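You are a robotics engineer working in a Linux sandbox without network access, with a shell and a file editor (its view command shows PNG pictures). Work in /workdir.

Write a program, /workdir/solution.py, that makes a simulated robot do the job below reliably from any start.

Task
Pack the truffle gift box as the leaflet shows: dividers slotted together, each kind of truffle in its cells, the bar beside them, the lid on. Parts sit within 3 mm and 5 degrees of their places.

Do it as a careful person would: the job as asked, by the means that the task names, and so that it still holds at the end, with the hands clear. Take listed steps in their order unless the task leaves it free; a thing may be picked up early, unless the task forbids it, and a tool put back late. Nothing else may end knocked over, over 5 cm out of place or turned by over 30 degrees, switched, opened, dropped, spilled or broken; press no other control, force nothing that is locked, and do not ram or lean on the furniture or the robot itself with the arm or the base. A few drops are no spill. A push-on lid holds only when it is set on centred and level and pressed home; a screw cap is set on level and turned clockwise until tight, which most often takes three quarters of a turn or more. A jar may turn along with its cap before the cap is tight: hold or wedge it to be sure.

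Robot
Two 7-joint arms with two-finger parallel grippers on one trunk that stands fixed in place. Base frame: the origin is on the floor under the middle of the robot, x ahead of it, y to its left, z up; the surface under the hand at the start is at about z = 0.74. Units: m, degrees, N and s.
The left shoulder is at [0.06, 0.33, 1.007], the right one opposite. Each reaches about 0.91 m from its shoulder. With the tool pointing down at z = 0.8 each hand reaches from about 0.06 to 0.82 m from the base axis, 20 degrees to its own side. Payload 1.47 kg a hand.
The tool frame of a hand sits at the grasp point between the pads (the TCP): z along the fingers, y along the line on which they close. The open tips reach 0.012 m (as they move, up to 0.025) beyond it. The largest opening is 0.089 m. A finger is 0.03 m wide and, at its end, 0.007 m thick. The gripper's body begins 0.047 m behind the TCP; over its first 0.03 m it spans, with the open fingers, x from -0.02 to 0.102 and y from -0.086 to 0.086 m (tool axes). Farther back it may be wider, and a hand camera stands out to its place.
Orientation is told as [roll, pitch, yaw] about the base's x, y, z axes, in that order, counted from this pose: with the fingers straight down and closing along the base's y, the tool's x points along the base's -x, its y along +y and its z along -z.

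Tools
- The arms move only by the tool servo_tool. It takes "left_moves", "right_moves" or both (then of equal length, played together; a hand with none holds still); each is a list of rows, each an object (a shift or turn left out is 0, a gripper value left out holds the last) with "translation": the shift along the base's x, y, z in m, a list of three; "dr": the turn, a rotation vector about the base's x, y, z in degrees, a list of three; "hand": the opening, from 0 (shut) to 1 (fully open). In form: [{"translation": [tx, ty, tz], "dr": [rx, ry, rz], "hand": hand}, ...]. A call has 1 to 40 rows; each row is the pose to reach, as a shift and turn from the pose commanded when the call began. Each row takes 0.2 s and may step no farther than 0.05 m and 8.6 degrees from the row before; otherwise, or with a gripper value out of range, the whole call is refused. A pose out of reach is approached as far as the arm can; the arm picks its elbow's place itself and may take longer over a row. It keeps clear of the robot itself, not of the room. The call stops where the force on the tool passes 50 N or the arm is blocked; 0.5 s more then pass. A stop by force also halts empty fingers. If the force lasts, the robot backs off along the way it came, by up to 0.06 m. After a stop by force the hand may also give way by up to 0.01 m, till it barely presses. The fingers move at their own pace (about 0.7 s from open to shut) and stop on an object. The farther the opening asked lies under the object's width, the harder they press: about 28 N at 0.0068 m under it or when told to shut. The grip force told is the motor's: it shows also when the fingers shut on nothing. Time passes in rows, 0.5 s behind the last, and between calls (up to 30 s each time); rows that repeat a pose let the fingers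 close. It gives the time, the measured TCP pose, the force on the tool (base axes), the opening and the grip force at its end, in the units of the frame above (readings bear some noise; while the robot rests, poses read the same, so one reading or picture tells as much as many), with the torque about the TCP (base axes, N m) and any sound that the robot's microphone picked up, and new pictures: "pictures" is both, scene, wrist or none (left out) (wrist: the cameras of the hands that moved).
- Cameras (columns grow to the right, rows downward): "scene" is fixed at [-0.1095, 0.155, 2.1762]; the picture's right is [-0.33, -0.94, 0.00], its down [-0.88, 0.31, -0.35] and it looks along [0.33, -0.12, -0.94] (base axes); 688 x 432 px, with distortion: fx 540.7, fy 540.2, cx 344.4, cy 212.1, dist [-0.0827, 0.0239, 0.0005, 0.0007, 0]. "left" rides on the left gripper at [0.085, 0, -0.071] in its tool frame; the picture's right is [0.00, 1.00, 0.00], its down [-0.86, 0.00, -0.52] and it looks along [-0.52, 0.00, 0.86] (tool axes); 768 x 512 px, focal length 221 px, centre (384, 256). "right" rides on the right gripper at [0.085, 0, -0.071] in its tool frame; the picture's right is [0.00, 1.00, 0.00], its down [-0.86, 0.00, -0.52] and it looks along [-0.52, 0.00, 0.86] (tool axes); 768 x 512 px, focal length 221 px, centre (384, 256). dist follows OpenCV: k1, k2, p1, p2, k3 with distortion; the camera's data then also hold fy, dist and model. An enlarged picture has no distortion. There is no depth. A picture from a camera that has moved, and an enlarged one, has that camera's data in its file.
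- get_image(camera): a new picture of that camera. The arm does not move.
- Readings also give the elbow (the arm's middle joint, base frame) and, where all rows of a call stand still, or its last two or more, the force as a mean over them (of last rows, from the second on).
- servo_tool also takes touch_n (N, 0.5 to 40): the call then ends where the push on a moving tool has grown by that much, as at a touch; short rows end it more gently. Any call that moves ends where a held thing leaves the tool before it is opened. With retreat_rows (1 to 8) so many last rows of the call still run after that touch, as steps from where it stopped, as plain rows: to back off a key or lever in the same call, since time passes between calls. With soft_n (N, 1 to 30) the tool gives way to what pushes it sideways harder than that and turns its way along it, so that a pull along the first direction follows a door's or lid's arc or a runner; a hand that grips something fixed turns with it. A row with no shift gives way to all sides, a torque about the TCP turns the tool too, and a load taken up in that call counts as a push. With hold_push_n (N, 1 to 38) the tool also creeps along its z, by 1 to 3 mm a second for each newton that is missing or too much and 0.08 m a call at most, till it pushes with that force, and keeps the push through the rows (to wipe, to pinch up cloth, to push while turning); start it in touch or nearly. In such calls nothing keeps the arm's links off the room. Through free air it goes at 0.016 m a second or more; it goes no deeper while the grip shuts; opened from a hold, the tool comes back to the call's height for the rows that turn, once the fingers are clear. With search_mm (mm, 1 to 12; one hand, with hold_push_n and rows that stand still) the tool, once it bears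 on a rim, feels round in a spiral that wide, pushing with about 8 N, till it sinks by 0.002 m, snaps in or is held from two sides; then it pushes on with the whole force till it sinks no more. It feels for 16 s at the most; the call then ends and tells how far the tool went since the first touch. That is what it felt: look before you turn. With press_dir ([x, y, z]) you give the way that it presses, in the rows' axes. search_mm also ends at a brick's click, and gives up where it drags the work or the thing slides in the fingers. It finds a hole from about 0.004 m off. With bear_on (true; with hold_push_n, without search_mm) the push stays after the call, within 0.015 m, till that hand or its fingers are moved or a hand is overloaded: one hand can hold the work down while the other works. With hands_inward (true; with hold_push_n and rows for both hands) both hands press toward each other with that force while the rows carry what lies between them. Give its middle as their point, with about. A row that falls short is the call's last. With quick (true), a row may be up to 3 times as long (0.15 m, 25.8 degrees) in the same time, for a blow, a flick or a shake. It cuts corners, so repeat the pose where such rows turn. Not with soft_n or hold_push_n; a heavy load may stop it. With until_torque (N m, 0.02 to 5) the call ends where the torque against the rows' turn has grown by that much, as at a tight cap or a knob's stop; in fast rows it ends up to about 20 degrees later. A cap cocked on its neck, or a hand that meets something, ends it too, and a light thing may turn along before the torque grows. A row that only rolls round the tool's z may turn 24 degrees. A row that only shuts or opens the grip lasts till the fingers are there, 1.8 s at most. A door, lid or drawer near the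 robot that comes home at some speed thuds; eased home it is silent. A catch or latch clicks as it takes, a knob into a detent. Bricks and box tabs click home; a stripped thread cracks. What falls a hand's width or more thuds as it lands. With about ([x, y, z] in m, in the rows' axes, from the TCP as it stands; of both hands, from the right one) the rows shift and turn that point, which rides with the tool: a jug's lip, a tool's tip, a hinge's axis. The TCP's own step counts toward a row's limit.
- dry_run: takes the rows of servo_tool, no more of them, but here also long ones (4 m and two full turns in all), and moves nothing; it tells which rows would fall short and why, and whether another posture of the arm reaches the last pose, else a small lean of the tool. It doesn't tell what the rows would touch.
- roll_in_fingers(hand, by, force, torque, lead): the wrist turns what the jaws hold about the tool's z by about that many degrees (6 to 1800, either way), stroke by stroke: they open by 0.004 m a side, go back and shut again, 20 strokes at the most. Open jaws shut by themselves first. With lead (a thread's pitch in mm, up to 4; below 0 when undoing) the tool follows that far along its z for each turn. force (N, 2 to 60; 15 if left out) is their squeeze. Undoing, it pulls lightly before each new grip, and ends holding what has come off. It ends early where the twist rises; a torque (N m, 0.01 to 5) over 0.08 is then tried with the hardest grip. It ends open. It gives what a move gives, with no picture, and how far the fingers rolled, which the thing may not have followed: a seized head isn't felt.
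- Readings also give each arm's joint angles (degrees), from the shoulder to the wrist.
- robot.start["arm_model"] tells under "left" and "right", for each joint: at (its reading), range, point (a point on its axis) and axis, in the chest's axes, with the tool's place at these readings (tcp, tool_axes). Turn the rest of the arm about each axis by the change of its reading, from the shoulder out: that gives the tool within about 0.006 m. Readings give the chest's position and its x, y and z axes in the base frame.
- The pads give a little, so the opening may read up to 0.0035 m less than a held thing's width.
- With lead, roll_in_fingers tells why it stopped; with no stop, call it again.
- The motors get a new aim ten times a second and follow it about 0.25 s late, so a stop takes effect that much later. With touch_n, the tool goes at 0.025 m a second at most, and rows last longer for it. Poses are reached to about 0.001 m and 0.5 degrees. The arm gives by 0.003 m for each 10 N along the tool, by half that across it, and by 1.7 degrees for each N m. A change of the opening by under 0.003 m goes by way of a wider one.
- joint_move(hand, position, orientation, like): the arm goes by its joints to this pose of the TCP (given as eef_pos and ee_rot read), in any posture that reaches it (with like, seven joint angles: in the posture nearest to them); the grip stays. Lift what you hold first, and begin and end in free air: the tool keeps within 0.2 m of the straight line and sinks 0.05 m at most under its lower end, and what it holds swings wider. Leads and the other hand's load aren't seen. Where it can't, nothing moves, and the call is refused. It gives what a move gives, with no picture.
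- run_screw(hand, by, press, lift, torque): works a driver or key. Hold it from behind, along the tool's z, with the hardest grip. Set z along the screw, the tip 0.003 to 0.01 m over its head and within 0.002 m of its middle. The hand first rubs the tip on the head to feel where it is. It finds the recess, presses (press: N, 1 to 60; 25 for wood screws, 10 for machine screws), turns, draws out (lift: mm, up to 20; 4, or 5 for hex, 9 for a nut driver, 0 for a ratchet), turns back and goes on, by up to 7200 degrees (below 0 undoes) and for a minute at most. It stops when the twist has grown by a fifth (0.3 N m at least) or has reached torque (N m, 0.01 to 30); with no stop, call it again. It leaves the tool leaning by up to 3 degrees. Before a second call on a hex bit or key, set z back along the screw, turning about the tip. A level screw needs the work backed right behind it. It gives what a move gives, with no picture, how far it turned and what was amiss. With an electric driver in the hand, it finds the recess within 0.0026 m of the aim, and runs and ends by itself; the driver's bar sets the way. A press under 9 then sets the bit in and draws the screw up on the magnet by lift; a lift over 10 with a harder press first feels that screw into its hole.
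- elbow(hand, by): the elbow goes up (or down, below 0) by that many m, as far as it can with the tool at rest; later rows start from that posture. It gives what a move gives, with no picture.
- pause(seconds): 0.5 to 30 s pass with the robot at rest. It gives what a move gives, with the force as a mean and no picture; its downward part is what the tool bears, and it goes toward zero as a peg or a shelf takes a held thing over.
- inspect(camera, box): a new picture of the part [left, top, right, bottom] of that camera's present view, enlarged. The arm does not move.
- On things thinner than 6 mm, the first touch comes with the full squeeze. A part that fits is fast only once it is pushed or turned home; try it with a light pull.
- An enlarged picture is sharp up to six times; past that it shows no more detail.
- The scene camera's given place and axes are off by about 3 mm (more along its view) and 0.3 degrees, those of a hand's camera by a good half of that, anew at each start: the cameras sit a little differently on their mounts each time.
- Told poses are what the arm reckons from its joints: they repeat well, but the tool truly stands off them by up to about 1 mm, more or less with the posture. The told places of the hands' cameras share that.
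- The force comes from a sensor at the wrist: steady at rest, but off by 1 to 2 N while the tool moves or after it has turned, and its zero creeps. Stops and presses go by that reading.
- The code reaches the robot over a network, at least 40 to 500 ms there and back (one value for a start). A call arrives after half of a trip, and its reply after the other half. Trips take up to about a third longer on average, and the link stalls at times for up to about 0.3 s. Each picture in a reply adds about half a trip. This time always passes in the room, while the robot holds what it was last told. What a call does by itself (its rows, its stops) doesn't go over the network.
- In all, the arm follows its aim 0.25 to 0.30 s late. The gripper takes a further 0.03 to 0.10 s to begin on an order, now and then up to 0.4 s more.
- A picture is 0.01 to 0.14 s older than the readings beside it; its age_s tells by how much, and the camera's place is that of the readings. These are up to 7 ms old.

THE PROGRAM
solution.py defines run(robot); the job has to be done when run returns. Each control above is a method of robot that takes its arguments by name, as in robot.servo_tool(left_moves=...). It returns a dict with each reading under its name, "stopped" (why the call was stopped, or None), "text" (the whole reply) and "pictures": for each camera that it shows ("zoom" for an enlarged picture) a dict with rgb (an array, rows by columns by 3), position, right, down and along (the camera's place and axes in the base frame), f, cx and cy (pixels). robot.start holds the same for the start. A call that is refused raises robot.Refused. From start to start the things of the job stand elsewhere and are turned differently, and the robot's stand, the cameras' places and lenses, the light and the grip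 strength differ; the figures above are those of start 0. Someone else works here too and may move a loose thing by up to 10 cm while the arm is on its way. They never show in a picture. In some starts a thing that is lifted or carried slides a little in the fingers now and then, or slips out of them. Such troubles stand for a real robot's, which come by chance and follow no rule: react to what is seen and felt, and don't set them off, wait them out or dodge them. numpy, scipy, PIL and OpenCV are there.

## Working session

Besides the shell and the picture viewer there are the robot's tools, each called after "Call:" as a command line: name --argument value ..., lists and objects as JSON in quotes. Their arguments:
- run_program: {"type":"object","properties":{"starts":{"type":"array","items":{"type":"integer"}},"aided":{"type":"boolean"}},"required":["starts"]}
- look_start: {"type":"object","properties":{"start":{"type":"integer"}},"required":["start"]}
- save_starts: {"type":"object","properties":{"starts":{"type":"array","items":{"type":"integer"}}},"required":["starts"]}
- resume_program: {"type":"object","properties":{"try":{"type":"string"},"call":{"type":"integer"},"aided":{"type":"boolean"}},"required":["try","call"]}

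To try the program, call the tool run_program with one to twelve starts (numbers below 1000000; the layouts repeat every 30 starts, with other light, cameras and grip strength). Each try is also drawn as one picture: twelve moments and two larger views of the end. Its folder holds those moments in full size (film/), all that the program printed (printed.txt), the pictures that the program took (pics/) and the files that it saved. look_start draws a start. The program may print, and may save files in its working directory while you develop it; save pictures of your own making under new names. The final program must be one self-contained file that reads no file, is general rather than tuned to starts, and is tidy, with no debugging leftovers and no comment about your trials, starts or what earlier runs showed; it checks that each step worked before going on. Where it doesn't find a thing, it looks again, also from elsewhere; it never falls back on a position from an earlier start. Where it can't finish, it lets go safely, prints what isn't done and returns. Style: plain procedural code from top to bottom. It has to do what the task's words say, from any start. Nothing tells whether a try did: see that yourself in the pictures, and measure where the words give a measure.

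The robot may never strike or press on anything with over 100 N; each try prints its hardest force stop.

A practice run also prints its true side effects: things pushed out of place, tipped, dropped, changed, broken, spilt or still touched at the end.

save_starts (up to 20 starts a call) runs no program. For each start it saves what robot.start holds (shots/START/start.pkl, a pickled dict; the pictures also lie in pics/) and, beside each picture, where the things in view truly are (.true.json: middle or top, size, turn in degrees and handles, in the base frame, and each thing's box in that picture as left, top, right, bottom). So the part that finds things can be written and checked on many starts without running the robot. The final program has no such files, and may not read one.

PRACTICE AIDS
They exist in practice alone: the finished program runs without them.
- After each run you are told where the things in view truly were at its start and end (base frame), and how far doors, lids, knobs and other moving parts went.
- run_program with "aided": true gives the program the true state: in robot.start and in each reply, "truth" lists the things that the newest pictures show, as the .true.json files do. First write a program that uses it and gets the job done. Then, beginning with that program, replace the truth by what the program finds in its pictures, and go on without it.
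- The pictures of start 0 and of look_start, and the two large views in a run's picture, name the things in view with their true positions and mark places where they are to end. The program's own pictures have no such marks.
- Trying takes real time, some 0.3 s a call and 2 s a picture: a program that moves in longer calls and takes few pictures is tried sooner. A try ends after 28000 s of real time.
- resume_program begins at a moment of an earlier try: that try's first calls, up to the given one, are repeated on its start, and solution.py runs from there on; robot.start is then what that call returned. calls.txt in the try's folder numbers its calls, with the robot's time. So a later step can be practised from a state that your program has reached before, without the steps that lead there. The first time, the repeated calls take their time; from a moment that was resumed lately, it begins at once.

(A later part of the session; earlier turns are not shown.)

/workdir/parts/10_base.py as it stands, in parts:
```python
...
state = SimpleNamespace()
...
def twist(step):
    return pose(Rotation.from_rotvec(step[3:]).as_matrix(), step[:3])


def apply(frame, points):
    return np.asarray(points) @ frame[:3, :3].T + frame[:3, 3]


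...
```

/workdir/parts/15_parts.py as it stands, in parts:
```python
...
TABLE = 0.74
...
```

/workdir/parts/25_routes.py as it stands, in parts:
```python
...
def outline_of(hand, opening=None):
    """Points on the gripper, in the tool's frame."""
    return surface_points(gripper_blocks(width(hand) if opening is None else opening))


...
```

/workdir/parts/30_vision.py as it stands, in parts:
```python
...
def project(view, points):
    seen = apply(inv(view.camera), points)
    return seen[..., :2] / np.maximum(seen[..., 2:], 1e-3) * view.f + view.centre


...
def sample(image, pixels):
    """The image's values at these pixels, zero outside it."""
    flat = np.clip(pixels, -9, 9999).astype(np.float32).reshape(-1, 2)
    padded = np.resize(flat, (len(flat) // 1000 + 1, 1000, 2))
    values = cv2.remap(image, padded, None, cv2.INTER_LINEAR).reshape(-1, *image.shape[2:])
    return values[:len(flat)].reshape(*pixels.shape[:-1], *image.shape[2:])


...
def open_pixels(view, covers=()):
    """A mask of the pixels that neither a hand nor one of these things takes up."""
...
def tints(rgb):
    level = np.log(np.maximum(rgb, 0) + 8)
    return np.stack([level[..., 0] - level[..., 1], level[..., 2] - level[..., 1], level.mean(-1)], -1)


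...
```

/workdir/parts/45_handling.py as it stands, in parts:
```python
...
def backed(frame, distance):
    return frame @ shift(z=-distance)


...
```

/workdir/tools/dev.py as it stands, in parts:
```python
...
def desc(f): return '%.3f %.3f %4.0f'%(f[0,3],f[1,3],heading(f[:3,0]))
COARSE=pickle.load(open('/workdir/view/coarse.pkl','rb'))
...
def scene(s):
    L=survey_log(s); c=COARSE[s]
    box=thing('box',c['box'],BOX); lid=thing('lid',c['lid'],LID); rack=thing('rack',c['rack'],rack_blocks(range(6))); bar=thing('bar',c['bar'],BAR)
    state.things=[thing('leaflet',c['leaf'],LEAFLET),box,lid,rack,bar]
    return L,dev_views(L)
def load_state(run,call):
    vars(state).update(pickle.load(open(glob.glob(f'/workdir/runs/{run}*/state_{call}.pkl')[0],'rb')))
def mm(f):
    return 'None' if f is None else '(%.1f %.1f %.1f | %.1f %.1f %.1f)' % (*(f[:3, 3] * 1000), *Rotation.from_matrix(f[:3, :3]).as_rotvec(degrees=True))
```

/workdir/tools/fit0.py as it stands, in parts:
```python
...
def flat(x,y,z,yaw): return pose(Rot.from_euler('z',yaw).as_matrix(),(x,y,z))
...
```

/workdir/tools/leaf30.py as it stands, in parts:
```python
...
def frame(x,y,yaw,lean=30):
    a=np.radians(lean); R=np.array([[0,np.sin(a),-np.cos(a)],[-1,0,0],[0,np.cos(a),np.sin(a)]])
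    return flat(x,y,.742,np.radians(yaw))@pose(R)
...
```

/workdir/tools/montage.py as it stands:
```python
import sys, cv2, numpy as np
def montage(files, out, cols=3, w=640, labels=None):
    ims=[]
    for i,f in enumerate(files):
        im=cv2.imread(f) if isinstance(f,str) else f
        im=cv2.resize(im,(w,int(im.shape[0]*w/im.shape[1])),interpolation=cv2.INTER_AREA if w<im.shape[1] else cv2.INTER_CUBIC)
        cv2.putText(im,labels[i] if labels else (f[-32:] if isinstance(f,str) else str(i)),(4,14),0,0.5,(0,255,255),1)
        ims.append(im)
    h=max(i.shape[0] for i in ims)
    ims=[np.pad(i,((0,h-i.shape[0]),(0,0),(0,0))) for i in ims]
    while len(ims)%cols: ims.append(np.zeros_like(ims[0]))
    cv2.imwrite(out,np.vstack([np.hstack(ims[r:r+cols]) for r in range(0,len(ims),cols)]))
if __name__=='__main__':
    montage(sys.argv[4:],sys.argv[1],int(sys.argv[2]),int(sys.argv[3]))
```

```bash
cd /workdir && cat parts/54_truffles.py parts/56_bar_lid.py parts/60_run.py drv/dev.py drv/e8.py
```

```text
# ---------------------------------------------------------------- truffles

TRUFFLE_OPENING = 0.040
TRUFFLE_SIDES = ([-0.08, -0.04, 0.15], [0.01, 0.08, 0.15])
ANY_TILT, UPRIGHT = 3.0, 0.01


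def named(name):
    return [item for item in state.things if item.name == name]


def cell_frame(row, column):
    return shift(COLUMNS[column], ROWS[row], FLOOR - CUP_FOOT[1])


def over_box(place):
    return (abs(apply(inv(state.box.frame), place)[:2]) < [0.123, 0.081]).all()


def seek_truffles(views):
    """Adds the likeliest spots in these views until twelve truffles are accounted for."""
    known = [item.frame[:3, 3] for item in named('truffle')]
    known += [(state.box.frame @ cell_frame(*cell))[:3, 3] for cell in state.packed]
    spots = truffle_spots(views, named('leaflet') + named('lid') + named('rack') + named('bar'))
    if spots:
        heap = np.median(known or [place for _, place, _ in spots[:8]], 0)
        spots = [spot for spot in spots if all(norm((spot[1] - place)[:2]) > 0.024 for place in known + state.false_spots)]
        spots.sort(key=lambda spot: -spot[0] * np.exp(-(norm(spot[1] - heap) / 0.45) ** 2))
        state.things += [thing('truffle', shift(*place), TRUFFLE, kind=kind, confirmed=False)
                         for _, place, kind in spots[:12 - len(known)]]


def seek_missing(hand, truffle):
    """Forgets a truffle that is not where it was thought to be, and looks round that place."""
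    state.things.remove(truffle)
    around = np.append(truffle.frame[:2, 3], TABLE) + CUBE * [0.13, 0.13, 0]
    seek_truffles([look_from(hand, around, side) for side in WIDE_SIDES])


def update_truffle(truffle, views, spread):
    """Fits the truffle to the views; True if there is one."""
    score, frame, kind = fit_truffle(views, truffle.frame[:3, 3], spread, named('leaflet'))
    if score < 0.2 or not 0.011 < frame[2, 3] - TABLE < 0.075:
        return False
    leaning = tilt_of(frame[:3, 2]) > (55 if over_box(frame[:3, 3]) else 15)
    truffle.frame, truffle.kind, truffle.confirmed = frame if leaning else shift(*frame[:3, 3]), kind, True
    return True


def truffle_grips(truffle):
    """Grips on the ball: by the finger tips along its axis, or else such that it can be stood up."""
    tip, grips = tip_depth(0.031), []
    to_truffle = pose(truffle.frame[:3, :3].T)
    for yaw in range(0, 360, 15):
        if tilt_of(truffle.frame[:3, 2]) < 30:
            grips += [(100000 * high, tool_at((0, 0, tip + high), yaw)) for high in (0.0015, 0.0035, 0.0055)]
        for pitch, high in itertools.product(range(-45, 46, 15), (-0.002, 0.002, 0.005)):
            aside = 0.008 * np.sin(np.radians(pitch))
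            grip = to_truffle @ tool_at((0, 0, 0), yaw, pitch) @ shift(aside, 0, -tip - high)
            grips.append((800 + 8 * tilt_of(-grip[:3, 2]) + 600 * grip[2, 1] ** 2 + 30000 * high, grip))
    return grips


def close_on_truffle(hand, truffle, goal):
    """Goes down to the goal and holds the truffle lightly; True if it is held."""
    move(hand, backed(goal, 0.018))
    if lower(hand, goal, 4) < 0.003:
        set_fingers(hand, 0.028)
        if reading(hand, 'grip_force') < 8:
            set_fingers(hand, 0.024)
        if width(hand) > 0.025 and reading(hand, 'grip_force') > 5:
            take_hold(hand, truffle)
            move(hand, raised(state.aim[hand], 0.025), step=0.008)
            return True
    set_fingers(hand, TRUFFLE_OPENING)
    move(hand, backed(goal, 0.04))
    return False


def pick_truffle(hand, truffle, views):
    """Takes a truffle that was measured in these views; False if it has moved or is not held."""
    grip = approach(hand, truffle, truffle_grips(truffle), TRUFFLE_OPENING, 0.04)
    if grip is None:
        raise Stuck(f'a {KINDS[truffle.kind]} truffle cannot be got at')
    place, last = truffle.frame[:3, 3], snap(hand, extent_of(truffle, 0.012))
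    score, frame, _ = fit_truffle([last], place, [0.003, 0.0002, ANY_TILT], named('leaflet'))
    if score < 0.15 or norm(frame[:3, 3] - place) > 0.004:
        return False
    _, frame, _ = fit_truffle([last] + views, place, [0.002, 0.002, ANY_TILT], named('leaflet'))
    truffle.frame = pose(truffle.frame[:3, :3], frame[:3, 3])
    stood = truffle.frame
    if not close_on_truffle(hand, truffle, truffle.frame @ grip):
        return False
    if tilt_of(stood[:3, 2]) < 1 and not over_box(stood[:3, 3]):
        state.flat_spots.append(stood[:3, 3])
    return True


def stand_up(hand, truffle):
    """Puts the held truffle down as upright as the hand can lean, where another has stood."""
    grip, options = inv(truffle.grip), []
    spots = [(0, spot) for spot in state.flat_spots] + [(600, truffle.frame[:3, 3] - 0.025 * UP)]
    for (cost, spot), yaw, lean in itertools.product(spots, range(0, 360, 30), range(0, 51, 10)):
        plain = tool_at((0, 0, 0), yaw)[:3, :3] @ truffle.grip[:3, :3]
        tilt = lean_to(plain[:, 2])
        if lean < tilt_of(plain[:, 2]) + 10:
            axes = Rotation.from_rotvec(-unit(tilt) * min(norm(tilt), np.radians(lean))).as_matrix() @ plain
            frame = pose(axes, spot + UP * (CUP_FOOT[1] - (SKIN @ axes[2]).min()))
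            if all(norm((item.frame[:3, 3] - spot)[:2]) > 0.045 for item in named('truffle') if item is not truffle):
                options.append((cost + 20 * tilt_of(axes[:, 2]) + 1500 * norm(spot[:2] - [0.48, -0.25]), frame @ grip))
    goal = approach(hand, thing('spot', np.eye(4), []), options, TRUFFLE_OPENING, 0.03, TABLE + 0.005)
    if goal is None:
        raise Stuck('there is no room to stand a truffle up')
    move(hand, raised(goal, 0.01), step=0.006)
    lower(hand, goal, 2.5, beyond=0.003)
    let_go(hand, TRUFFLE_OPENING)
    move(hand, backed(state.aim[hand], 0.04), step=0.008)
    truffle.frame = shift(*truffle.frame[:3, 3])


def next_truffle(kind):
    """The loose truffle to deal with: one astray in the box, the most upright of this kind, or a doubtful one."""
    loose = ([item for item in named('truffle') if over_box(item.frame[:3, 3])]
             or [item for item in named('truffle') if item.kind == kind]
             or [item for item in named('truffle') if not item.confirmed])
    return min(loose, key=lambda item: tilt_of(item.frame[:3, 2])) if loose else None


def fetch_truffle(hand, kind):
    """Picks up a truffle of this kind, upright in the fingers."""
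    for _ in range(20):
        truffle = next_truffle(kind)
        if truffle is None:
            state.things = [item for item in state.things if item.name != 'truffle']
            seek_truffles(survey())
            continue
        views = [look_from(hand, extent_of(truffle, 0.014), side, TRUFFLE_OPENING) for side in TRUFFLE_SIDES]
        if not update_truffle(truffle, views, [0.005, 0.004, ANY_TILT]):
            state.false_spots += [truffle.frame[:3, 3]] * (not truffle.confirmed)
            seek_missing(hand, truffle)
            continue
        wanted = truffle.kind == kind and (state.flat_spots or truffle is next_truffle(kind))
        if (wanted or over_box(truffle.frame[:3, 3])) and pick_truffle(hand, truffle, views):
            if wanted and tilt_of(-truffle.grip[:3, 2]) < 7:
                return truffle
            stand_up(hand, truffle)
    raise Stuck(f'no {KINDS[kind]} truffle can be picked up')


def set_in_cell(hand, truffle, cell):
    """Lowers the held truffle into its cell as far as the fingers can open there, and lets it go."""
    box, grip, outline = state.box, inv(truffle.grip), outline_of(hand, 0.036)
    seats = [cell_frame(*cell) @ turn('z', yaw - yaw_and_lean(grip)[0]) for yaw in range(0, 360, 90)]
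    seats = [next(raised(seat, z) for z in np.arange(0.0005, 0.05, 0.0005)
                  if clearance(box.frame @ raised(seat, z) @ grip, outline, [box]) > 0.0008) for seat in seats]
    lowest = [seat for seat in seats if seat[2, 3] < min(other[2, 3] for other in seats) + 0.001]
    for _ in range(4):
        seat = seat_for(hand, seats if seat_for(hand, lowest, grip) is None else lowest, grip)
        if seat is None or not travel(hand, raised(box.frame @ seat @ grip, 0.038)):
            raise Stuck('there is no way to a cell')
        before = box.frame
        if box_views(hand, extent_of(box)) and difference(before, box.frame)[0] < 0.005:
            goal = box.frame @ seat @ grip
            move(hand, raised(goal, 0.026))
            lower(hand, goal, 4)
            let_go(hand, 0.036)
            move(hand, raised(goal, 0.03))
            return
    raise Stuck('the box cannot be measured')


def look_into(hand, cell):
    """Looks into a cell from above; returns the truffle in it and how far it is off the middle, or None twice."""
    for _ in range(3):
        before = state.box.frame
        view = look_from(hand, (before @ cell_frame(*cell))[:3, 3] + CUBE * [0.055, 0.055, 0.017], [0, 0, 0.14])
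        if fit([view], state.box, reach=0.004) > 0.5:
            break
        state.box.frame = before
        locate(state.box, hand)
    else:
        raise Stuck('the box cannot be measured')
    middle = (state.box.frame @ cell_frame(*cell))[:3, 3]
    due = [item for item in named('truffle') if norm((item.frame[:3, 3] - middle)[:2]) < 0.024]
    found = thing('truffle', shift(*middle), TRUFFLE)
    if update_truffle(found, [view], [0.004, 0.0003, ANY_TILT]) and norm(found.frame[:3, 3] - middle) < 0.024:
        state.things = [item for item in state.things if item not in due] + [found]
        if tilt_of(found.frame[:3, 2]) < 1:
            update_truffle(found, [view], [0.002, 0.0003, UPRIGHT])
        return found, norm((found.frame[:3, 3] - middle)[:2])
    for item in due:
        seek_missing(hand, item)
    return None, None


def fill_cell(hand, cell):
    """Sees to it that the right truffle stands in the middle of this cell; True if it did so already."""
    kind, limit = PATTERN[cell[0]][cell[1]], 0.0018
    blocks = moved_blocks(cell_frame(*cell), [block(13, 13, (-17, 14), HIDDEN)])
    if cell in state.packed:
        state.packed.remove(cell)
        state.box.blocks.remove(blocks[0])
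        state.things.append(thing('truffle', state.box.frame @ cell_frame(*cell), TRUFFLE, kind=kind, confirmed=True))
        limit = 0.0024
    for attempt in range(8):
        truffle, offset = look_into(hand, cell)
        if truffle and truffle.kind == kind and tilt_of(truffle.frame[:3, 2]) < 1 and offset < limit:
            state.things.remove(truffle)
            state.box.blocks += blocks
            state.packed.append(cell)
            return attempt == 0
        limit = min(0.0025, limit + 0.0003 * (truffle is not None))
        try:
            set_in_cell(hand, fetch_truffle(hand, kind), cell)
        except Dropped as dropped:
            seek_missing(hand, dropped.args[0])
    raise Stuck(f'a cell cannot be filled with its {KINDS[kind]} truffle')


def pack_truffles(hand):
    """Fills the cells kind by kind, and goes over them until all are found right."""
    cells = [(row, PATTERN[row].index(kind)) for kind in KINDS for row in range(3)]
    park(OTHER[hand])
    for _ in range(4):
        if all([fill_cell(hand, cell) for cell in cells]):
            return
    raise Stuck('the truffles do not stay in their cells')


# ---------------------------------------------------------------- bar and lid

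BAR_OPENING = 0.032
BAR_SEATS = [shift(BAR_PLACE, 0, FLOOR) @ turn('z', yaw) for yaw in (90, -90)]
LID_OPENING = 0.05
LID_SEATS = [shift(z=FLOOR) @ turn('z', yaw) for yaw in (0, 180)]


def pack_bar(hand):
    bar = state.bar
    locate(bar, hand)
    squares = [(along, yaw) for along in (0, 0.015, -0.015, 0.03, -0.03, 0.042, -0.042) for yaw in (0, 180)
               if seat_for(hand, BAR_SEATS, edge_grip(along, 0.027, 0.007, yaw)) is not None]
    grips = [(60 * abs(roll) + 15000 * abs(along), edge_grip(along, 0.027, 0.007, yaw, roll))
             for along, yaw in squares for roll in range(-16, 17, 4)]
    grip = pick(hand, bar, grips, BAR_OPENING, (0.015, 0.022))
    bar.frame = tool(hand) @ inv(edge_grip(grip[0, 3], 0.027, 0.007, 90 + 90 * np.sign(grip[0, 0])))
    take_hold(hand, bar)
    move(hand, raised(state.aim[hand], 0.03), step=0.008)
    watch_box(OTHER[hand])
    seat = line_up(hand, bar, BAR_SEATS, shift(z=0.042), SPREAD * [2, 0.4, 2, 2, 3, 0.5])
    goal = state.box.frame @ seat @ inv(bar.grip)
    goal[2, 3] = max(goal[2, 3], TABLE + WALL_TOP + tip_depth(0.02) + 0.0008)
    move(hand, raised(goal, 0.03))
    lower(hand, goal, 5)
    let_go(hand, 0.026)
    move(hand, raised(goal, 0.04))
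    if not is_home(offset_in_box(hand, bar, seat, SPREAD * [3, 3, 1, 2, 1, 3])):
        raise Stuck('the bar is not home')
    join_box(bar, seat, bar.blocks)


def close_lid(hand):
    lid = state.lid
    park(OTHER[hand])
    state.watching = None
    locate(lid, hand)
    grips = [tool_at((0, 0, 0.0415 + tip_depth(0.03)), yaw) for yaw in range(0, 360, 90)]
    pick(hand, lid, [(0, grip) for grip in grips if seat_for(hand, LID_SEATS, grip) is not None], LID_OPENING, (0.01, 0.04))
    take_hold(hand, lid)
    move(hand, raised(state.aim[hand], 0.04), step=0.008)
    watch_box(OTHER[hand])
    for _ in range(4):
        seat = line_up(hand, lid, LID_SEATS, shift(z=0.04), SPREAD * [2, 2, 2, 3, 3, 3])
        goal = state.box.frame @ seat @ inv(lid.grip)
        move(hand, raised(goal, 0.034))
        if lower(hand, goal, 6) < 0.003:
            lower(hand, raised(goal, -0.008), 15)
            let_go(hand, LID_OPENING)
            move(hand, raised(goal, 0.05))
            if not is_home(offset_in_box(hand, lid, seat, SPREAD * [2, 2, 3, 2, 2, 2])):
                raise Stuck('the lid is not home')
            return
        move(hand, raised(goal, 0.04), step=0.006)
    raise Stuck('the lid does not go on')


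# ---------------------------------------------------------------- the job

def get_ready():
    find_things()
    for hand in HANDS[::-1]:
        calibrate(hand)


def withdraw():
    for hand in HANDS:
        if state.held[hand]:
            lower(hand, shift(z=-0.2) @ state.aim[hand], 3)
            let_go(hand, width(hand) + 0.01)
            move(hand, raised(state.aim[hand], 0.04))
        travel(hand, PARKING[hand])


def run(robot):
    begin(robot)
    steps = [('finding the parts', get_ready, ()),
             ('the short dividers', fit_dividers, ('left', range(4))),
             ('the long dividers', fit_dividers, ('left', range(4, 6))),
             ('the truffles', pack_truffles, ('right',)),
             ('the bar', pack_bar, ('right',)),
             ('the lid', close_lid, ('left',))]
    for number, (_, step, arguments) in enumerate(steps):
        try:
            step(*arguments)
        except (Stuck, Dropped, robot.Refused) as trouble:
            print(f'Stopped: {trouble}. Not done:', ', '.join(name for name, _, _ in steps[number:]))
            break
    else:
        print('The box is packed and closed.')
    withdraw()


import pickle, time, copy, traceback, sys
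np.set_printoptions(suppress=True, linewidth=160, precision=4)
LOG = []
NOTES = open('notes.txt', 'w', buffering=1)
def note(*a):
    print('%4d %6.1f' % (state.robot.n, state.reply['time']), *a, file=NOTES)
def alarm(*a):
    note('!!', *a); print(state.robot.n, *a)
def mm(f):
    return 'None' if f is None else '(%.1f %.1f %.1f | %.1f %.1f %.1f)' % (*(f[:3, 3] * 1000), *Rotation.from_matrix(f[:3, :3]).as_rotvec(degrees=True))
def plain(ns): return {k: copy.deepcopy(v) for k, v in vars(ns).items() if k not in ('marks', 'shares', 'rgb', 'hands')}
_take_view = take_view
def take_view(hand, window):
    v = _take_view(hand, window)
    v.index = len(LOG)
    LOG.append(dict(view=plain(v), rgb=cv2.imencode('.jpg', v.rgb.astype(np.uint8), [1, 95])[1], hands=[plain(h) for h in v.hands], things=[plain(t) for t in state.things], white=copy.deepcopy(getattr(state, 'white', None)), time=state.reply['time'], call=state.robot.n, truth=state.robot.last.get('truth')))
    return v
_fit = fit
def fit(views, item, *a, **k):
    f0 = item.frame
    q = _fit(views, item, *a, **k)
    note('  fit', item.name, [v.index for v in views], '%.2f' % q, mm(inv(f0) @ item.frame))
    for v in views:
        LOG[v.index].setdefault('fits', []).append((plain(item), v.camera.copy(), [plain(t) for t in state.things if t is not item]))
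    return q
_search = search
def search(views, *a, **k):
    q, f = _search(views, *a, **k)
    note('  search', [v.index for v in views], '%.2f' % q, mm(f))
    return q, f
_fit_truffle = fit_truffle
def fit_truffle(views, guess, *a, **k):
    q, f, kind = _fit_truffle(views, guess, *a, **k)
    note('  truffle', [v.index for v in views], KINDS[kind], '%.2f' % q, np.round(f[:3, 3] * 1000, 1), np.round((f[:3, 3] - guess) * 1000, 1), 'tilt %.0f' % tilt_of(f[:3, 2]))
    for v in views: LOG[v.index].setdefault('truffles', []).append(f)
    return q, f, kind
class Counter:
    def __init__(self, robot, n=0): self.__dict__.update(r=robot, n=n, last={})
    def __getattr__(self, name):
        a = getattr(self.r, name)
        if not callable(a) or name == 'Refused': return a
        def call(*x, **k):
            self.n += 1; out = a(*x, **k); self.last = out
            if name == 'dry_run' and 'every row is in reach' not in out['text']: note('  dry:', out['text'][:170])
            if name == 'servo_tool' and out['stopped']:
                (note if 'as was asked' in out['stopped'] else alarm)('  STOP', out['stopped'][:60])
            if name == 'servo_tool':
                for key in out:
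                    if 'sound' in key and out[key]: note('  sound', out[key])
            return out
        return call
def describe(x):
    if isinstance(x, np.ndarray) and x.shape == (4, 4): return mm(x)
    if isinstance(x, SimpleNamespace): return getattr(x, 'name', 'view')
    if isinstance(x, tuple): return '(' + ','.join(describe(y) for y in x) + ')'
    if isinstance(x, float): return '%.4f' % x
    return str(x)[:20] if not isinstance(x, list) else '[%d]' % len(x)
def traced(name, save=False, loud=False):
    if name not in globals(): return
    inner = globals()[name]
    def outer(*a, **k):
        (alarm if loud else note)('>', name, *[describe(x) for x in a], *(['j', np.round(reading(a[0], 'joint angles')).astype(int).tolist()] if save and a and a[0] in HANDS else []))
        if save: save_state()
        return inner(*a, **k)
    globals()[name] = outer
def resulted(name):
    if name not in globals(): return
    inner = globals()[name]
    def outer(*a, **k):
        out = inner(*a, **k)
        note('   ', name, '->', describe(out), *(['F', reading(a[0], 'wrist_force'), 'w', width(a[0]), reading(a[0], 'grip_force')] if name in ('lower', 'set_fingers') else []))
        return out
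    globals()[name] = outer
def save_state():
    keep = {k: v for k, v in vars(state).items() if k not in ('robot', 'lens', 'reply')}
    keep['lens'] = {h: SimpleNamespace(**{**vars(v), 'rgb': np.zeros((512, 768, 0))}) for h, v in state.lens.items()}
    keep['reply'] = {k: v for k, v in state.reply.items() if k != 'pictures'}
    pickle.dump(keep, open('state_%d.pkl' % state.robot.n, 'wb'))
def resume(robot, run, call):
    import glob
    vars(state).update(pickle.load(open(glob.glob(f'/workdir/runs/{run}*/state_{call}.pkl')[0], 'rb')))
    state.robot = Counter(robot, call)
for _n in ('pick_divider', 'fill_cell', 'pack_bar', 'close_lid', 'calibrate', 'withdraw', 'pack_truffles'): traced(_n, save=True)
for _n in ('stand_up', 'seek_missing', 'look_again'): traced(_n, loud=True)
for _n in ('take_posture', 'locate', 'set_in_cell', 'insert_divider', 'survey'): traced(_n)
for _n in ('lower', 'set_fingers', 'offset_in_box', 'look_into', 'approach'): resulted(_n)
_init = Dropped.__init__
def _dropped(self, item): alarm('DROPPED', item.name, mm(item.frame)); _init(self, item)
Dropped.__init__ = _dropped
Dropped.__str__ = lambda self: 'dropped'
def guarded(job):
    try:
        job()
    except Exception:
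        traceback.print_exc(file=NOTES); print(traceback.format_exc()[-400:])
    finally:
        pickle.dump(LOG, open('log.pkl', 'wb'))
_run = run
def run(robot):
    guarded(lambda: _run(Counter(robot)))
def job(robot):
    resume(robot, '019_start4', 62)
    watch_box('right')
    d = pick_divider('left', 0)
    hand='left'
    seat = line_up(hand, d, divider_seats(0), shift(0, 0.014, 0.036), HELD_DIVIDER)
    goal = state.box.frame @ seat @ inv(d.grip)
    for z in (0.026,0.023,0.021,0.019,0.017,0.014,0.011,0.008,0.004,0):
        move(hand, raised(goal, z), step=0.004)
        note(z, mm(inv(raised(goal,z))@tool(hand)), reading(hand,'wrist_force'), reading(hand,'ft_torque'))
        if z in (0.023,0.019,0.011,0):
            for h in HANDS: v=snap(h, apply(d.frame, CUBE*[0.012,0.012,0.012]+[0.071*np.sign(d.grip[0,0]),0,0.005]) if h==hand else extent_of(d,0.01))
def run(robot): guarded(lambda: job(robot))
```

```bash
cd /workdir && ls runs | tail -30; cat tools/see.py; cat tools/dev.py | head -60; awk '$1>=150 && $1<=215' runs/021_start4/notes.txt | cut -c1-220
```

```text
011_start23
011_start24
011_start25
011_start26
011_start27
011_start28
011_start29
012_start0
013_start0
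014_start0
015_start0
016_start0
017_start0
018_start0
019_start0
019_start1
019_start2
019_start3
019_start4
020_start4
021_start1
021_start10
021_start2
021_start3
021_start4
021_start5
021_start6
021_start7
021_start8
021_start9
# usage: see.py RUN cols width i j k ...   (draws logged views with their fits)
exec(open('tools/dev.py').read())
def load_log(run): return pickle.load(open(glob.glob(f'/workdir/runs/{run}*/log.pkl')[0],'rb'))
def log_view(e):
    v=SimpleNamespace(**e['view']); v.rgb=cv2.imdecode(e['rgb'],1).astype(np.float32); v.shares=None
    v.hands=[SimpleNamespace(**h) for h in e['hands']]; state.things=[SimpleNamespace(**t) for t in e['things']]; state.white=e['white']
    return v
if __name__=='__main__':
    L=load_log(sys.argv[1]); ims=[]
    for a in sys.argv[4:]:
        e=L[int(a.rstrip('r'))]; v=log_view(e); im=np.ascontiguousarray(v.rgb.astype(np.uint8)[:,:,::-1])
        if not a.endswith('r'):
            for it,cam,others in {f[0]['name']:f for f in e.get('fits',[])}.values():
                v.camera=cam; state.things=[SimpleNamespace(**t) for t in others]; im=draw(v,SimpleNamespace(**it),0.0005,im)
            for f in e.get('truffles',[])[-1:]:
                im=draw_truffle(v,f)
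        ims.append(im)
    montage(ims,'view/a.png',int(sys.argv[2]),int(sys.argv[3]),sys.argv[4:])
import sys,pickle,glob,json,time
sys.path.insert(0,'/workdir/tools')
for f in sorted(glob.glob('/workdir/parts/*.py')): exec(compile(open(f).read(),f,'exec'))
from montage import montage
np.set_printoptions(suppress=True,linewidth=170,precision=4)
def survey_log(s): return pickle.load(open(glob.glob(f'/workdir/runs/0[01][019]_start{s}/log.pkl')[0],'rb'))
def truth_of(s):
    out={}
    for c in ('scene','left','right'):
        for t in json.load(open(f'/workdir/shots/{s}/pics/000_{c}.true.json'))['things']: out[(t['name'],tuple(t['centre']))]=t
    return list(out.values())
def dev_views(L):
    state.mount={'left':np.eye(4),'right':np.eye(4)}; V=[]
    for p in L:
        state.reply=p['state']
        V.append(make_view(p['hand'],p,[thing('hand',tool(h),gripper_blocks(float(reading(h,'width')))) for h in ('left','right')])); V[-1].p=p
    state.white={h:white_of([v for v in V[:5] if v.hand==h]) for h in ('left','right')}
    return V
def desc(f): return '%.3f %.3f %4.0f'%(f[0,3],f[1,3],heading(f[:3,0]))
COARSE=pickle.load(open('/workdir/view/coarse.pkl','rb'))
def draw(view,item,reach=0.001,im=None):
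    if im is None: im=np.ascontiguousarray(np.clip(view.rgb,0,255).astype(np.uint8)[:,:,::-1])
    others=[t for t in state.things if t is not item]
    P,px,*_=visible_edges(view,item,others,reach)
    Q,N,_=find_edges(view,item,others,reach)
    for u in px: cv2.circle(im,tuple(np.round(u*16).astype(int)),16,(0,0,255),-1,cv2.LINE_AA,4)
    if len(Q):
        e=(apply(inv(view.camera)@item.frame,Q)*N).sum(1)
        for u,r in zip(project(view,apply(item.frame,Q)),e): cv2.circle(im,tuple(np.round(u*16).astype(int)),18,(0,255,0) if abs(r)<0.0005 else (255,255,0),-1,cv2.LINE_AA,4)
    return im
def draw_truffle(view,frame):
    im=np.ascontiguousarray(np.clip(view.rgb,0,255).astype(np.uint8)[:,:,::-1])
    P=apply(frame,SKIN); front=((view.camera[:3,3]-P)*(SKIN_NORMALS@frame[:3,:3].T)).sum(1)>0
    for u,p in zip(project(view,P[front]),PAPER[front]): cv2.circle(im,tuple(np.round(u).astype(int)),2,(0,255,255) if p else (255,0,0),-1)
    return im
def scene(s):
    L=survey_log(s); c=COARSE[s]
    box=thing('box',c['box'],BOX); lid=thing('lid',c['lid'],LID); rack=thing('rack',c['rack'],rack_blocks(range(6))); bar=thing('bar',c['bar'],BAR)
    state.things=[thing('leaflet',c['leaf'],LEAFLET),box,lid,rack,bar]
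    return L,dev_views(L)
def load_state(run,call):
    vars(state).update(pickle.load(open(glob.glob(f'/workdir/runs/{run}*/state_{call}.pkl')[0],'rb')))
def mm(f):
    return 'None' if f is None else '(%.1f %.1f %.1f | %.1f %.1f %.1f)' % (*(f[:3, 3] * 1000), *Rotation.from_matrix(f[:3, :3]).as_rotvec(degrees=True))
 151  288.4     approach -> (-29.5 49.5 39.8 | 0.0 180.0 0.0)
 152  288.4   fit rack [41] 0.92 (0.1 -0.8 0.0 | -0.0 0.0 -0.0)
 154  292.7     lower -> -0.0000 F [-0.2 -0.2 -0.1] w 0.0129 0.1
 155  294.7     set_fingers -> 0.0028 F [ 0.  -0.2  0. ] w 0.0028 21.5
 156  296.9 > insert_divider left 4 divider
 160  304.5   fit box [42, 43] 0.87 (0.9 -0.2 0.2 | -0.0 0.0 -0.0)
 160  304.5   fit divider [42, 43] 1.00 (-1.6 -0.3 1.6 | 0.2 -0.4 0.3)
 160  304.5   fit divider [42] 1.00 (-0.0 -0.2 0.0 | 0.0 0.0 -0.1)
 162  312.2     lower -> 0.0006 F [ 0.  -0.2  1.2] w 0.0028 21.1
 163  312.2   STOP stopped in row 3 (left hand): the force on the tool changed 
 163  313.9     lower -> 0.0046 F [-0.3  0.2  0.8] w 0.0028 20.9
 164  315.4     set_fingers -> 0.0129 F [ 0.1 -0.2 -0.1] w 0.0129 0.0
 167  317.2   fit box [44, 45] 0.86 (-0.2 -0.2 0.1 | -0.1 0.1 0.0)
 167  317.2   fit divider [44, 45] 0.94 (0.1 0.2 0.5 | -0.6 0.0 -0.2)
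 167  317.2     offset_in_box -> (0.1 0.2 0.5 | -0.6 0.0 -0.2)
 167  317.2 > pick_divider left 5 j [-3, 21, 40, 122, -19, 43, 143]
 169  317.2 !!   STOP stopped in row 19 (left hand): the force on the tool passed 
 171  327.2     approach -> (-29.5 80.4 39.7 | 0.0 179.8 9.4)
 172  327.2   fit rack [46] 0.91 (0.1 -0.1 -0.2 | -0.0 -0.1 0.0)
 174  329.6   STOP stopped in row 2 (left hand): the force on the tool changed 
 174  331.0     lower -> 0.0220 F [-3.7  0.5  0.8] w 0.0124 0.0
 175  332.4     set_fingers -> 0.0120 F [-6.4  0.4  2.1] w 0.012 0.1
 178  335.8     approach -> (-29.5 81.1 39.7 | 0.0 179.9 6.3)
 179  335.8   fit rack [47] 0.91 (-0.1 0.2 0.3 | 0.0 -0.0 0.0)
 180  335.8 !!   STOP stopped in row 2 (left hand): the force on the tool passed i
 181  338.1   STOP stopped in row 2 (left hand): the force on the tool changed 
 181  339.5     lower -> 0.0306 F [-4.7 -0.1  1.8] w 0.0099 0.1
 182  342.2     set_fingers -> 0.0120 F [-3.2 -0.4  0. ] w 0.012 0.1
 185  345.6     approach -> (-29.5 81.1 39.7 | 0.0 179.9 6.3)
 186  345.6   fit rack [48] 0.92 (0.3 -0.1 -0.0 | -0.0 0.0 -0.0)
 188  348.0   STOP stopped in row 2 (left hand): the force on the tool changed 
 188  349.4     lower -> 0.0253 F [-6.5  0.3  2.7] w 0.012 0.2
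 189  350.8     set_fingers -> 0.0115 F [-6.1  0.1  2.5] w 0.0115 0.1
 194  356.0     approach -> (-29.5 80.4 39.7 | 0.0 179.8 9.4)
 195  356.0   fit rack [49] 0.91 (-0.1 -0.1 -0.3 | -0.0 0.0 -0.0)
 197  358.4   STOP stopped in row 3 (left hand): the force on the tool changed 
 197  359.9     lower -> 0.0312 F [-4.4 -0.6 -1.2] w 0.0124 0.0
 198  361.3     set_fingers -> 0.0115 F [-7.9  0.1  1.9] w 0.0115 0.0
 203  366.5     approach -> (-29.5 80.4 39.7 | 0.0 179.8 9.4)
 204  366.5   fit rack [50] 0.90 (-0.0 -0.1 0.1 | 0.0 -0.0 -0.0)
 205  366.5 !!   STOP stopped in row 2 (left hand): the force on the tool passed i
 206  368.6   STOP stopped in row 2 (left hand): the force on the tool changed 
 206  370.0     lower -> 0.0333 F [-4.9  0.   0.5] w 0.0097 0.1
 207  371.9     set_fingers -> 0.0120 F [-4.   0.  -0.7] w 0.012 0.0
 208  373.2 > withdraw
```

```bash
cd /workdir && ls runs/021_start4 runs/021_start4/film; cat runs/021_start4/calls.txt | sed -n 165,175p | cut -c1-250; python3 - <<'E'
exec(open('tools/dev.py').read())
load_state('021_start4',167)
for t in state.things[:6]: print(t.name, mm(t.frame))
E
```

```text
runs/021_start4:
calls.txt
film
film.png
log.pkl
notes.txt
pics
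printed.txt
solution.py
state_116.pkl
state_134.pkl
state_149.pkl
state_167.pkl
state_208.pkl
state_21.pkl
state_36.pkl
state_62.pkl
state_80.pkl
state_98.pkl

runs/021_start4/film:
00_0s.png
01_23s.png
02_59s.png
03_76s.png
04_95s.png
05_123s.png
06_159s.png
07_188s.png
08_228s.png
09_270s.png
10_338s.png
11_386s.png
165 317.2 s servo_tool
166 317.7 s inspect
167 318.4 s inspect
168 320.6 s dry_run
169 325.3 s servo_tool
170 325.8 s dry_run
171 327.2 s servo_tool
172 327.7 s inspect
173 329.6 s servo_tool
174 331.0 s servo_tool
175 332.4 s servo_tool
leaflet (543.0 16.0 740.0 | 0.0 30.0 0.0)
wall (543.0 16.0 740.0 | 0.0 0.0 0.0)
box (432.1 0.5 740.1 | -0.1 -0.2 -86.3)
rack (625.1 368.8 739.0 | 0.1 0.1 -81.3)
lid (387.0 283.0 740.0 | 0.0 0.0 88.0)
bar (630.0 -275.0 740.0 | 0.0 0.0 20.0)
```

```bash
cd /workdir && python3 tools/see.py 021_start4 2 700 46 47
```

```text
(no output)
```

View /workdir/runs/021_start4/film/10_338s.png

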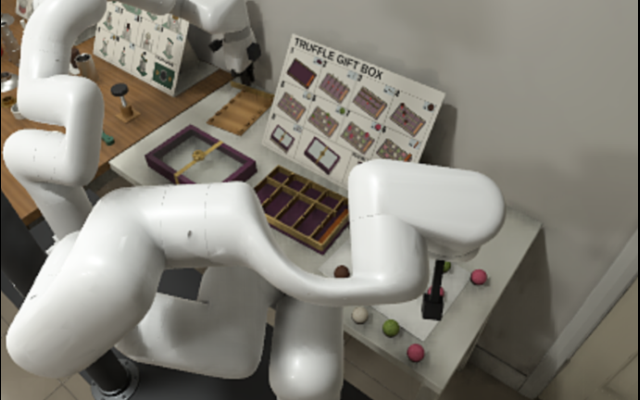

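View /workdir/view/a.png

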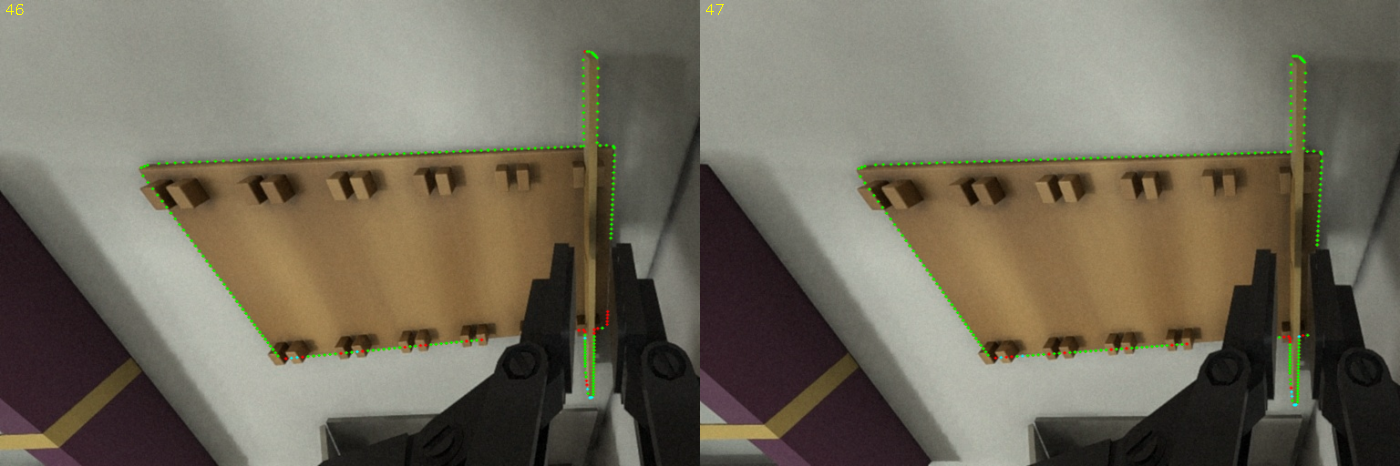

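```bash
cd /workdir && cat > tools/t_wall.py <<'E'
exec(open('tools/dev.py').read())
ims=[]
for s in map(int,sys.argv[1:]):
    L,V=scene(s); c=COARSE[s]
    X,Y=np.meshgrid(np.arange(1.0,0.45,-0.002),np.arange(0.8,-0.6,-0.002),indexing='ij')
    P=np.dstack([X,Y,0*X+TABLE]); im=np.zeros(X.shape+(3,),np.float32); 
    for v in V[:5][::-1]:
        m=sample(open_pixels(v),project(v,P))>0.9
        im[m]=sample(v.rgb,project(v,P))[m]
    im=np.ascontiguousarray(im.astype(np.uint8)[:,:,::-1])
    r=int((1.0-c['leaf'][0,3]-0.215)/0.002); im[r,::6]=(0,0,255)
    ims.append(im); print(s,c['leaf'][:2,3], desc(c['rack']))
montage(ims,'view/a.png',2,700,sys.argv[1:])
E
python3 tools/t_wall.py 4 0 7 2 12 21
```

```text
4 [0.543 0.016] 0.627 0.367  -80Traceback (most recent call last):
  File "/workdir/tools/t_wall.py", line 4, in <module>
    L,V=scene(s); c=COARSE[s]
        ~~~~~^^^
  File "<string>", line 40, in scene
  File "<string>", line 15, in dev_views
KeyError: 'state'
```

View /workdir/view/a.png

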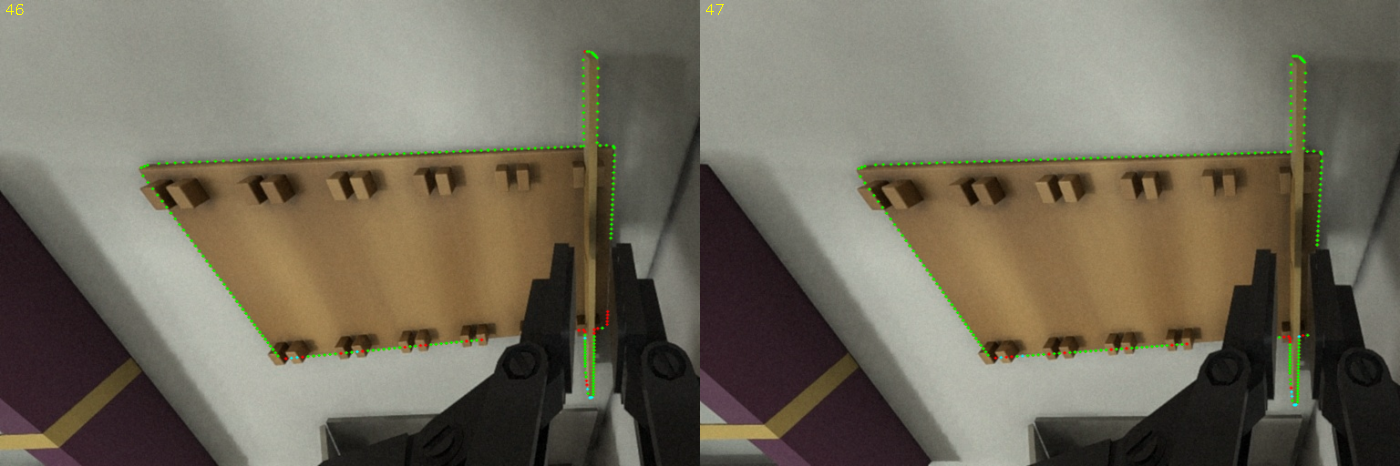

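```bash
cd /workdir && sed -i "s#glob.glob(f'/workdir/runs/0\[01\]\[019\]_start{s}/log.pkl')\[0\]#[p for r in ('009','010','011') for p in glob.glob(f'/workdir/runs/{r}_start{s}/log.pkl')][0]#" tools/dev.py && grep -n survey_log tools/dev.py | head -2 && python3 tools/t_wall.py 4 0 7 2 12 21
```

```text
6:def survey_log(s): return pickle.load(open([p for r in ('009','010','011') for p in glob.glob(f'/workdir/runs/{r}_start{s}/log.pkl')][0],'rb'))
37:    L=survey_log(s); c=COARSE[s]
4 [0.543 0.016] 0.627 0.367  -80
0 [ 0.534 -0.002] 0.606 0.322  -72
7 [0.69  0.058] 0.762 0.391  -92
2 [0.645 0.028] 0.687 0.370  -84
12 [0.642 0.016] 0.726 0.352  -88
21 [0.69  0.013] 0.768 0.358  -76
```

View /workdir/view/a.png

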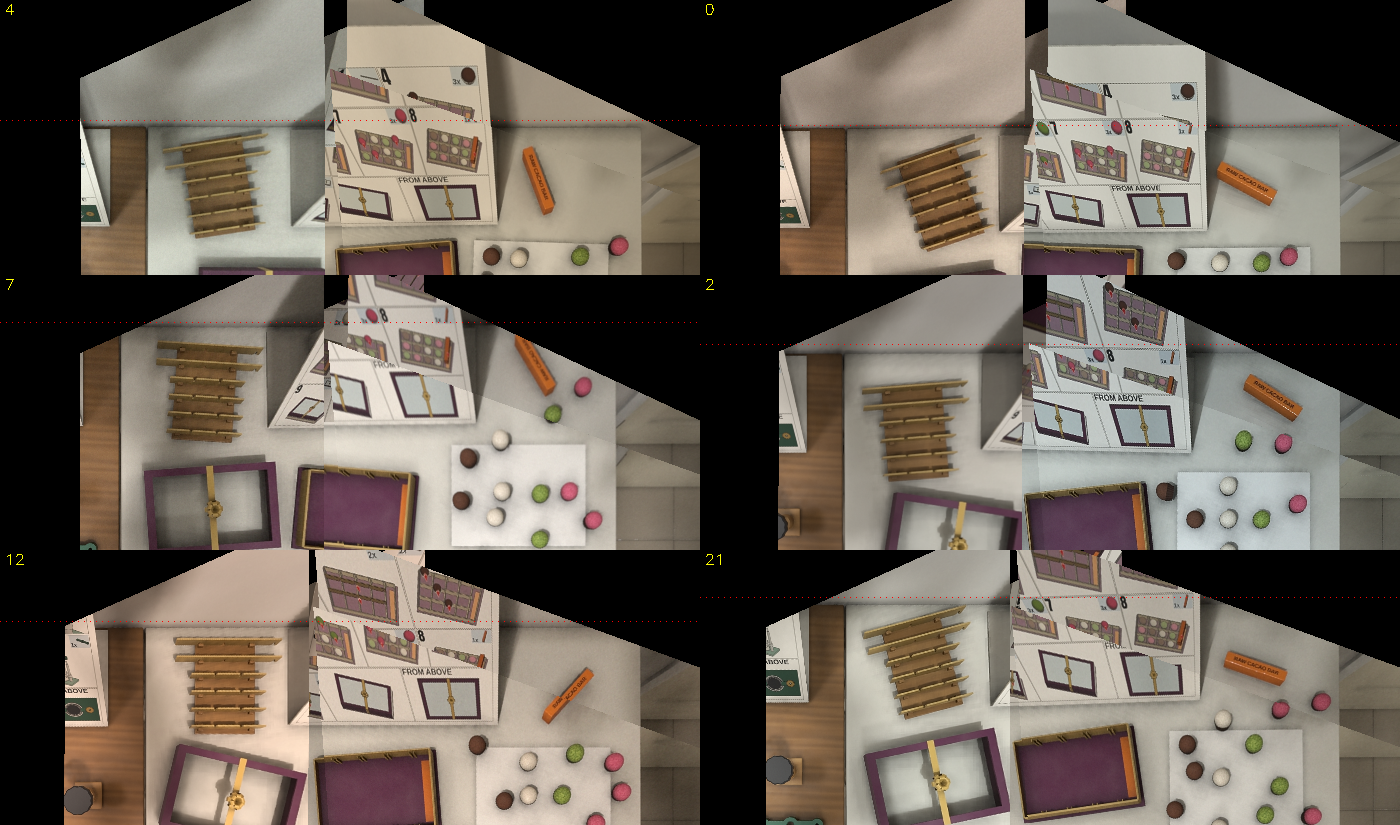

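```bash
cd /workdir && cat > tools/t_wall2.py <<'E'
exec(open('tools/dev.py').read())
import matplotlib; matplotlib.use('Agg'); import matplotlib.pyplot as plt
fig,ax=plt.subplots(5,6,figsize=(16,10))
for s in range(30):
    L,V=scene(s); c=COARSE[s]; foot=c['leaf'][:3,3]
    xs=np.arange(0.16,0.3,0.001)
    a=ax.flat[s]
    for v in V[:5]:
        for side in (1,-1):
            X,Y=np.meshgrid(xs,side*np.arange(0.23,0.47,0.004),indexing='ij')
            P=foot+np.dstack([X,Y,0*X]); px=project(v,P)
            m=(sample(open_pixels(v,state.things[:1]),px)>0.9).all(0)
            if m.sum()>10:
                g=tints(sample(v.rgb,px))[...,2][:,m]
                a.plot(xs*1000,np.median(g-np.median(g,0),1),lw=0.7)
    a.set_title(str(s),fontsize=8); a.tick_params(labelsize=6)
plt.tight_layout(); plt.savefig('view/a.png',dpi=90)
E
python3 tools/t_wall2.py; python3 - <<'E'
exec(open('/workdir/tools/dev.py').read())
load_state('021_start4',167)
for g,b in (((-29.5,80.4,39.7,0,179.8,9.4),0.022),((-29.5,81.1,39.7,0,179.9,6.3),0.0306),((-29.5,81.1,39.7,0,179.9,6.3),0.0253),((-29.5,80.4,39.7,0,179.8,9.4),0.0312)):
    G=twist(np.r_[np.array(g[:3])/1000,np.radians(g[3:])])
    o=outline_of('left',0.013); P=apply(backed(state.rack.frame@G,b),o); i=P[:,0].argmax(); print(P[i],o[i], backed(state.rack.frame@G,b)[:3,3])
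E
```

```text
[0.7526 0.4097 0.8397] [-0.008   0.0579 -0.0331] [0.6978 0.4096 0.8007]
[0.7547 0.41   0.8465] [-0.008   0.0579 -0.0331] [0.6987 0.4097 0.8094]
[0.7551 0.4101 0.8412] [-0.008   0.0579 -0.0331] [0.699  0.4097 0.8041]
[0.7517 0.4095 0.8488] [-0.008   0.0579 -0.0331] [0.6969 0.4094 0.8099]Traceback (most recent call last):
  File "/workdir/tools/t_wall2.py", line 2, in <module>
    import matplotlib; matplotlib.use('Agg'); import matplotlib.pyplot as plt
    ^^^^^^^^^^^^^^^^^
ModuleNotFoundError: No module named 'matplotlib'
```

View /workdir/view/a.png

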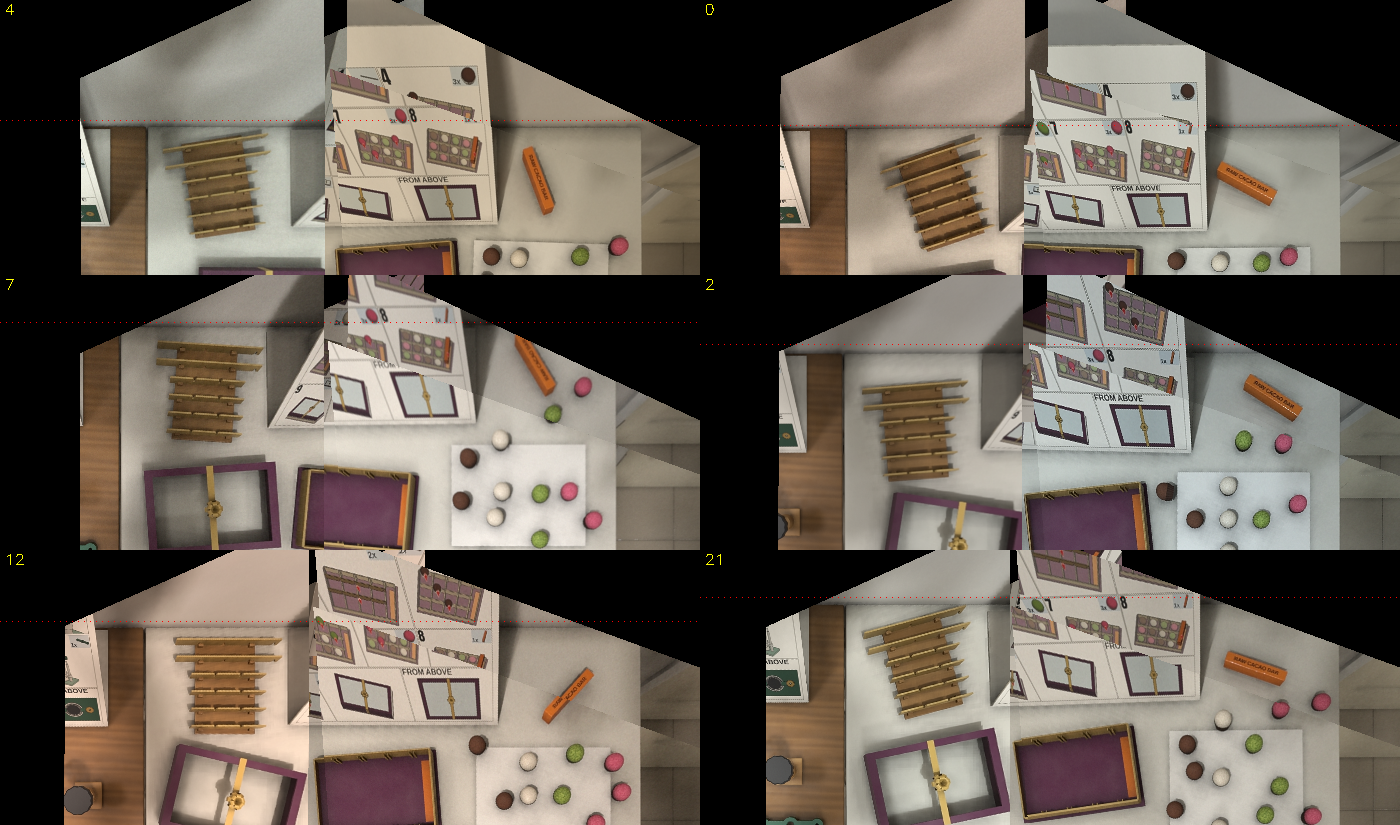

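```bash
cd /workdir && cat > tools/t_wall2.py <<'E'
exec(open('tools/dev.py').read())
ims=[]
for s in range(30):
    L,V=scene(s); c=COARSE[s]; foot=c['leaf'][:3,3]
    xs=np.arange(0.16,0.3,0.001)
    im=np.full((160,280,3),255,np.uint8)
    for k in range(0,280,40): im[:,k]=220
    for v in V[:5]:
        for side in (1,-1):
            X,Y=np.meshgrid(xs,side*np.arange(0.23,0.47,0.004),indexing='ij')
            P=foot+np.dstack([X,Y,0*X]); px=project(v,P)
            m=(sample(open_pixels(v,state.things[:1]),px)>0.9).all(0)
            if m.sum()>10:
                g=tints(sample(v.rgb,px))[...,2][:,m]
                p=np.median(g-np.median(g,0),1)
                cv2.polylines(im,[np.column_stack([np.arange(len(p))*2,70-p*150]).astype(np.int32)],False,(255,0,0) if side==1 else (0,0,255),1)
    ims.append(im)
montage(ims,'view/a.png',5,280,[str(s) for s in range(30)])
E
python3 tools/t_wall2.py
```

```text
(no output)
```

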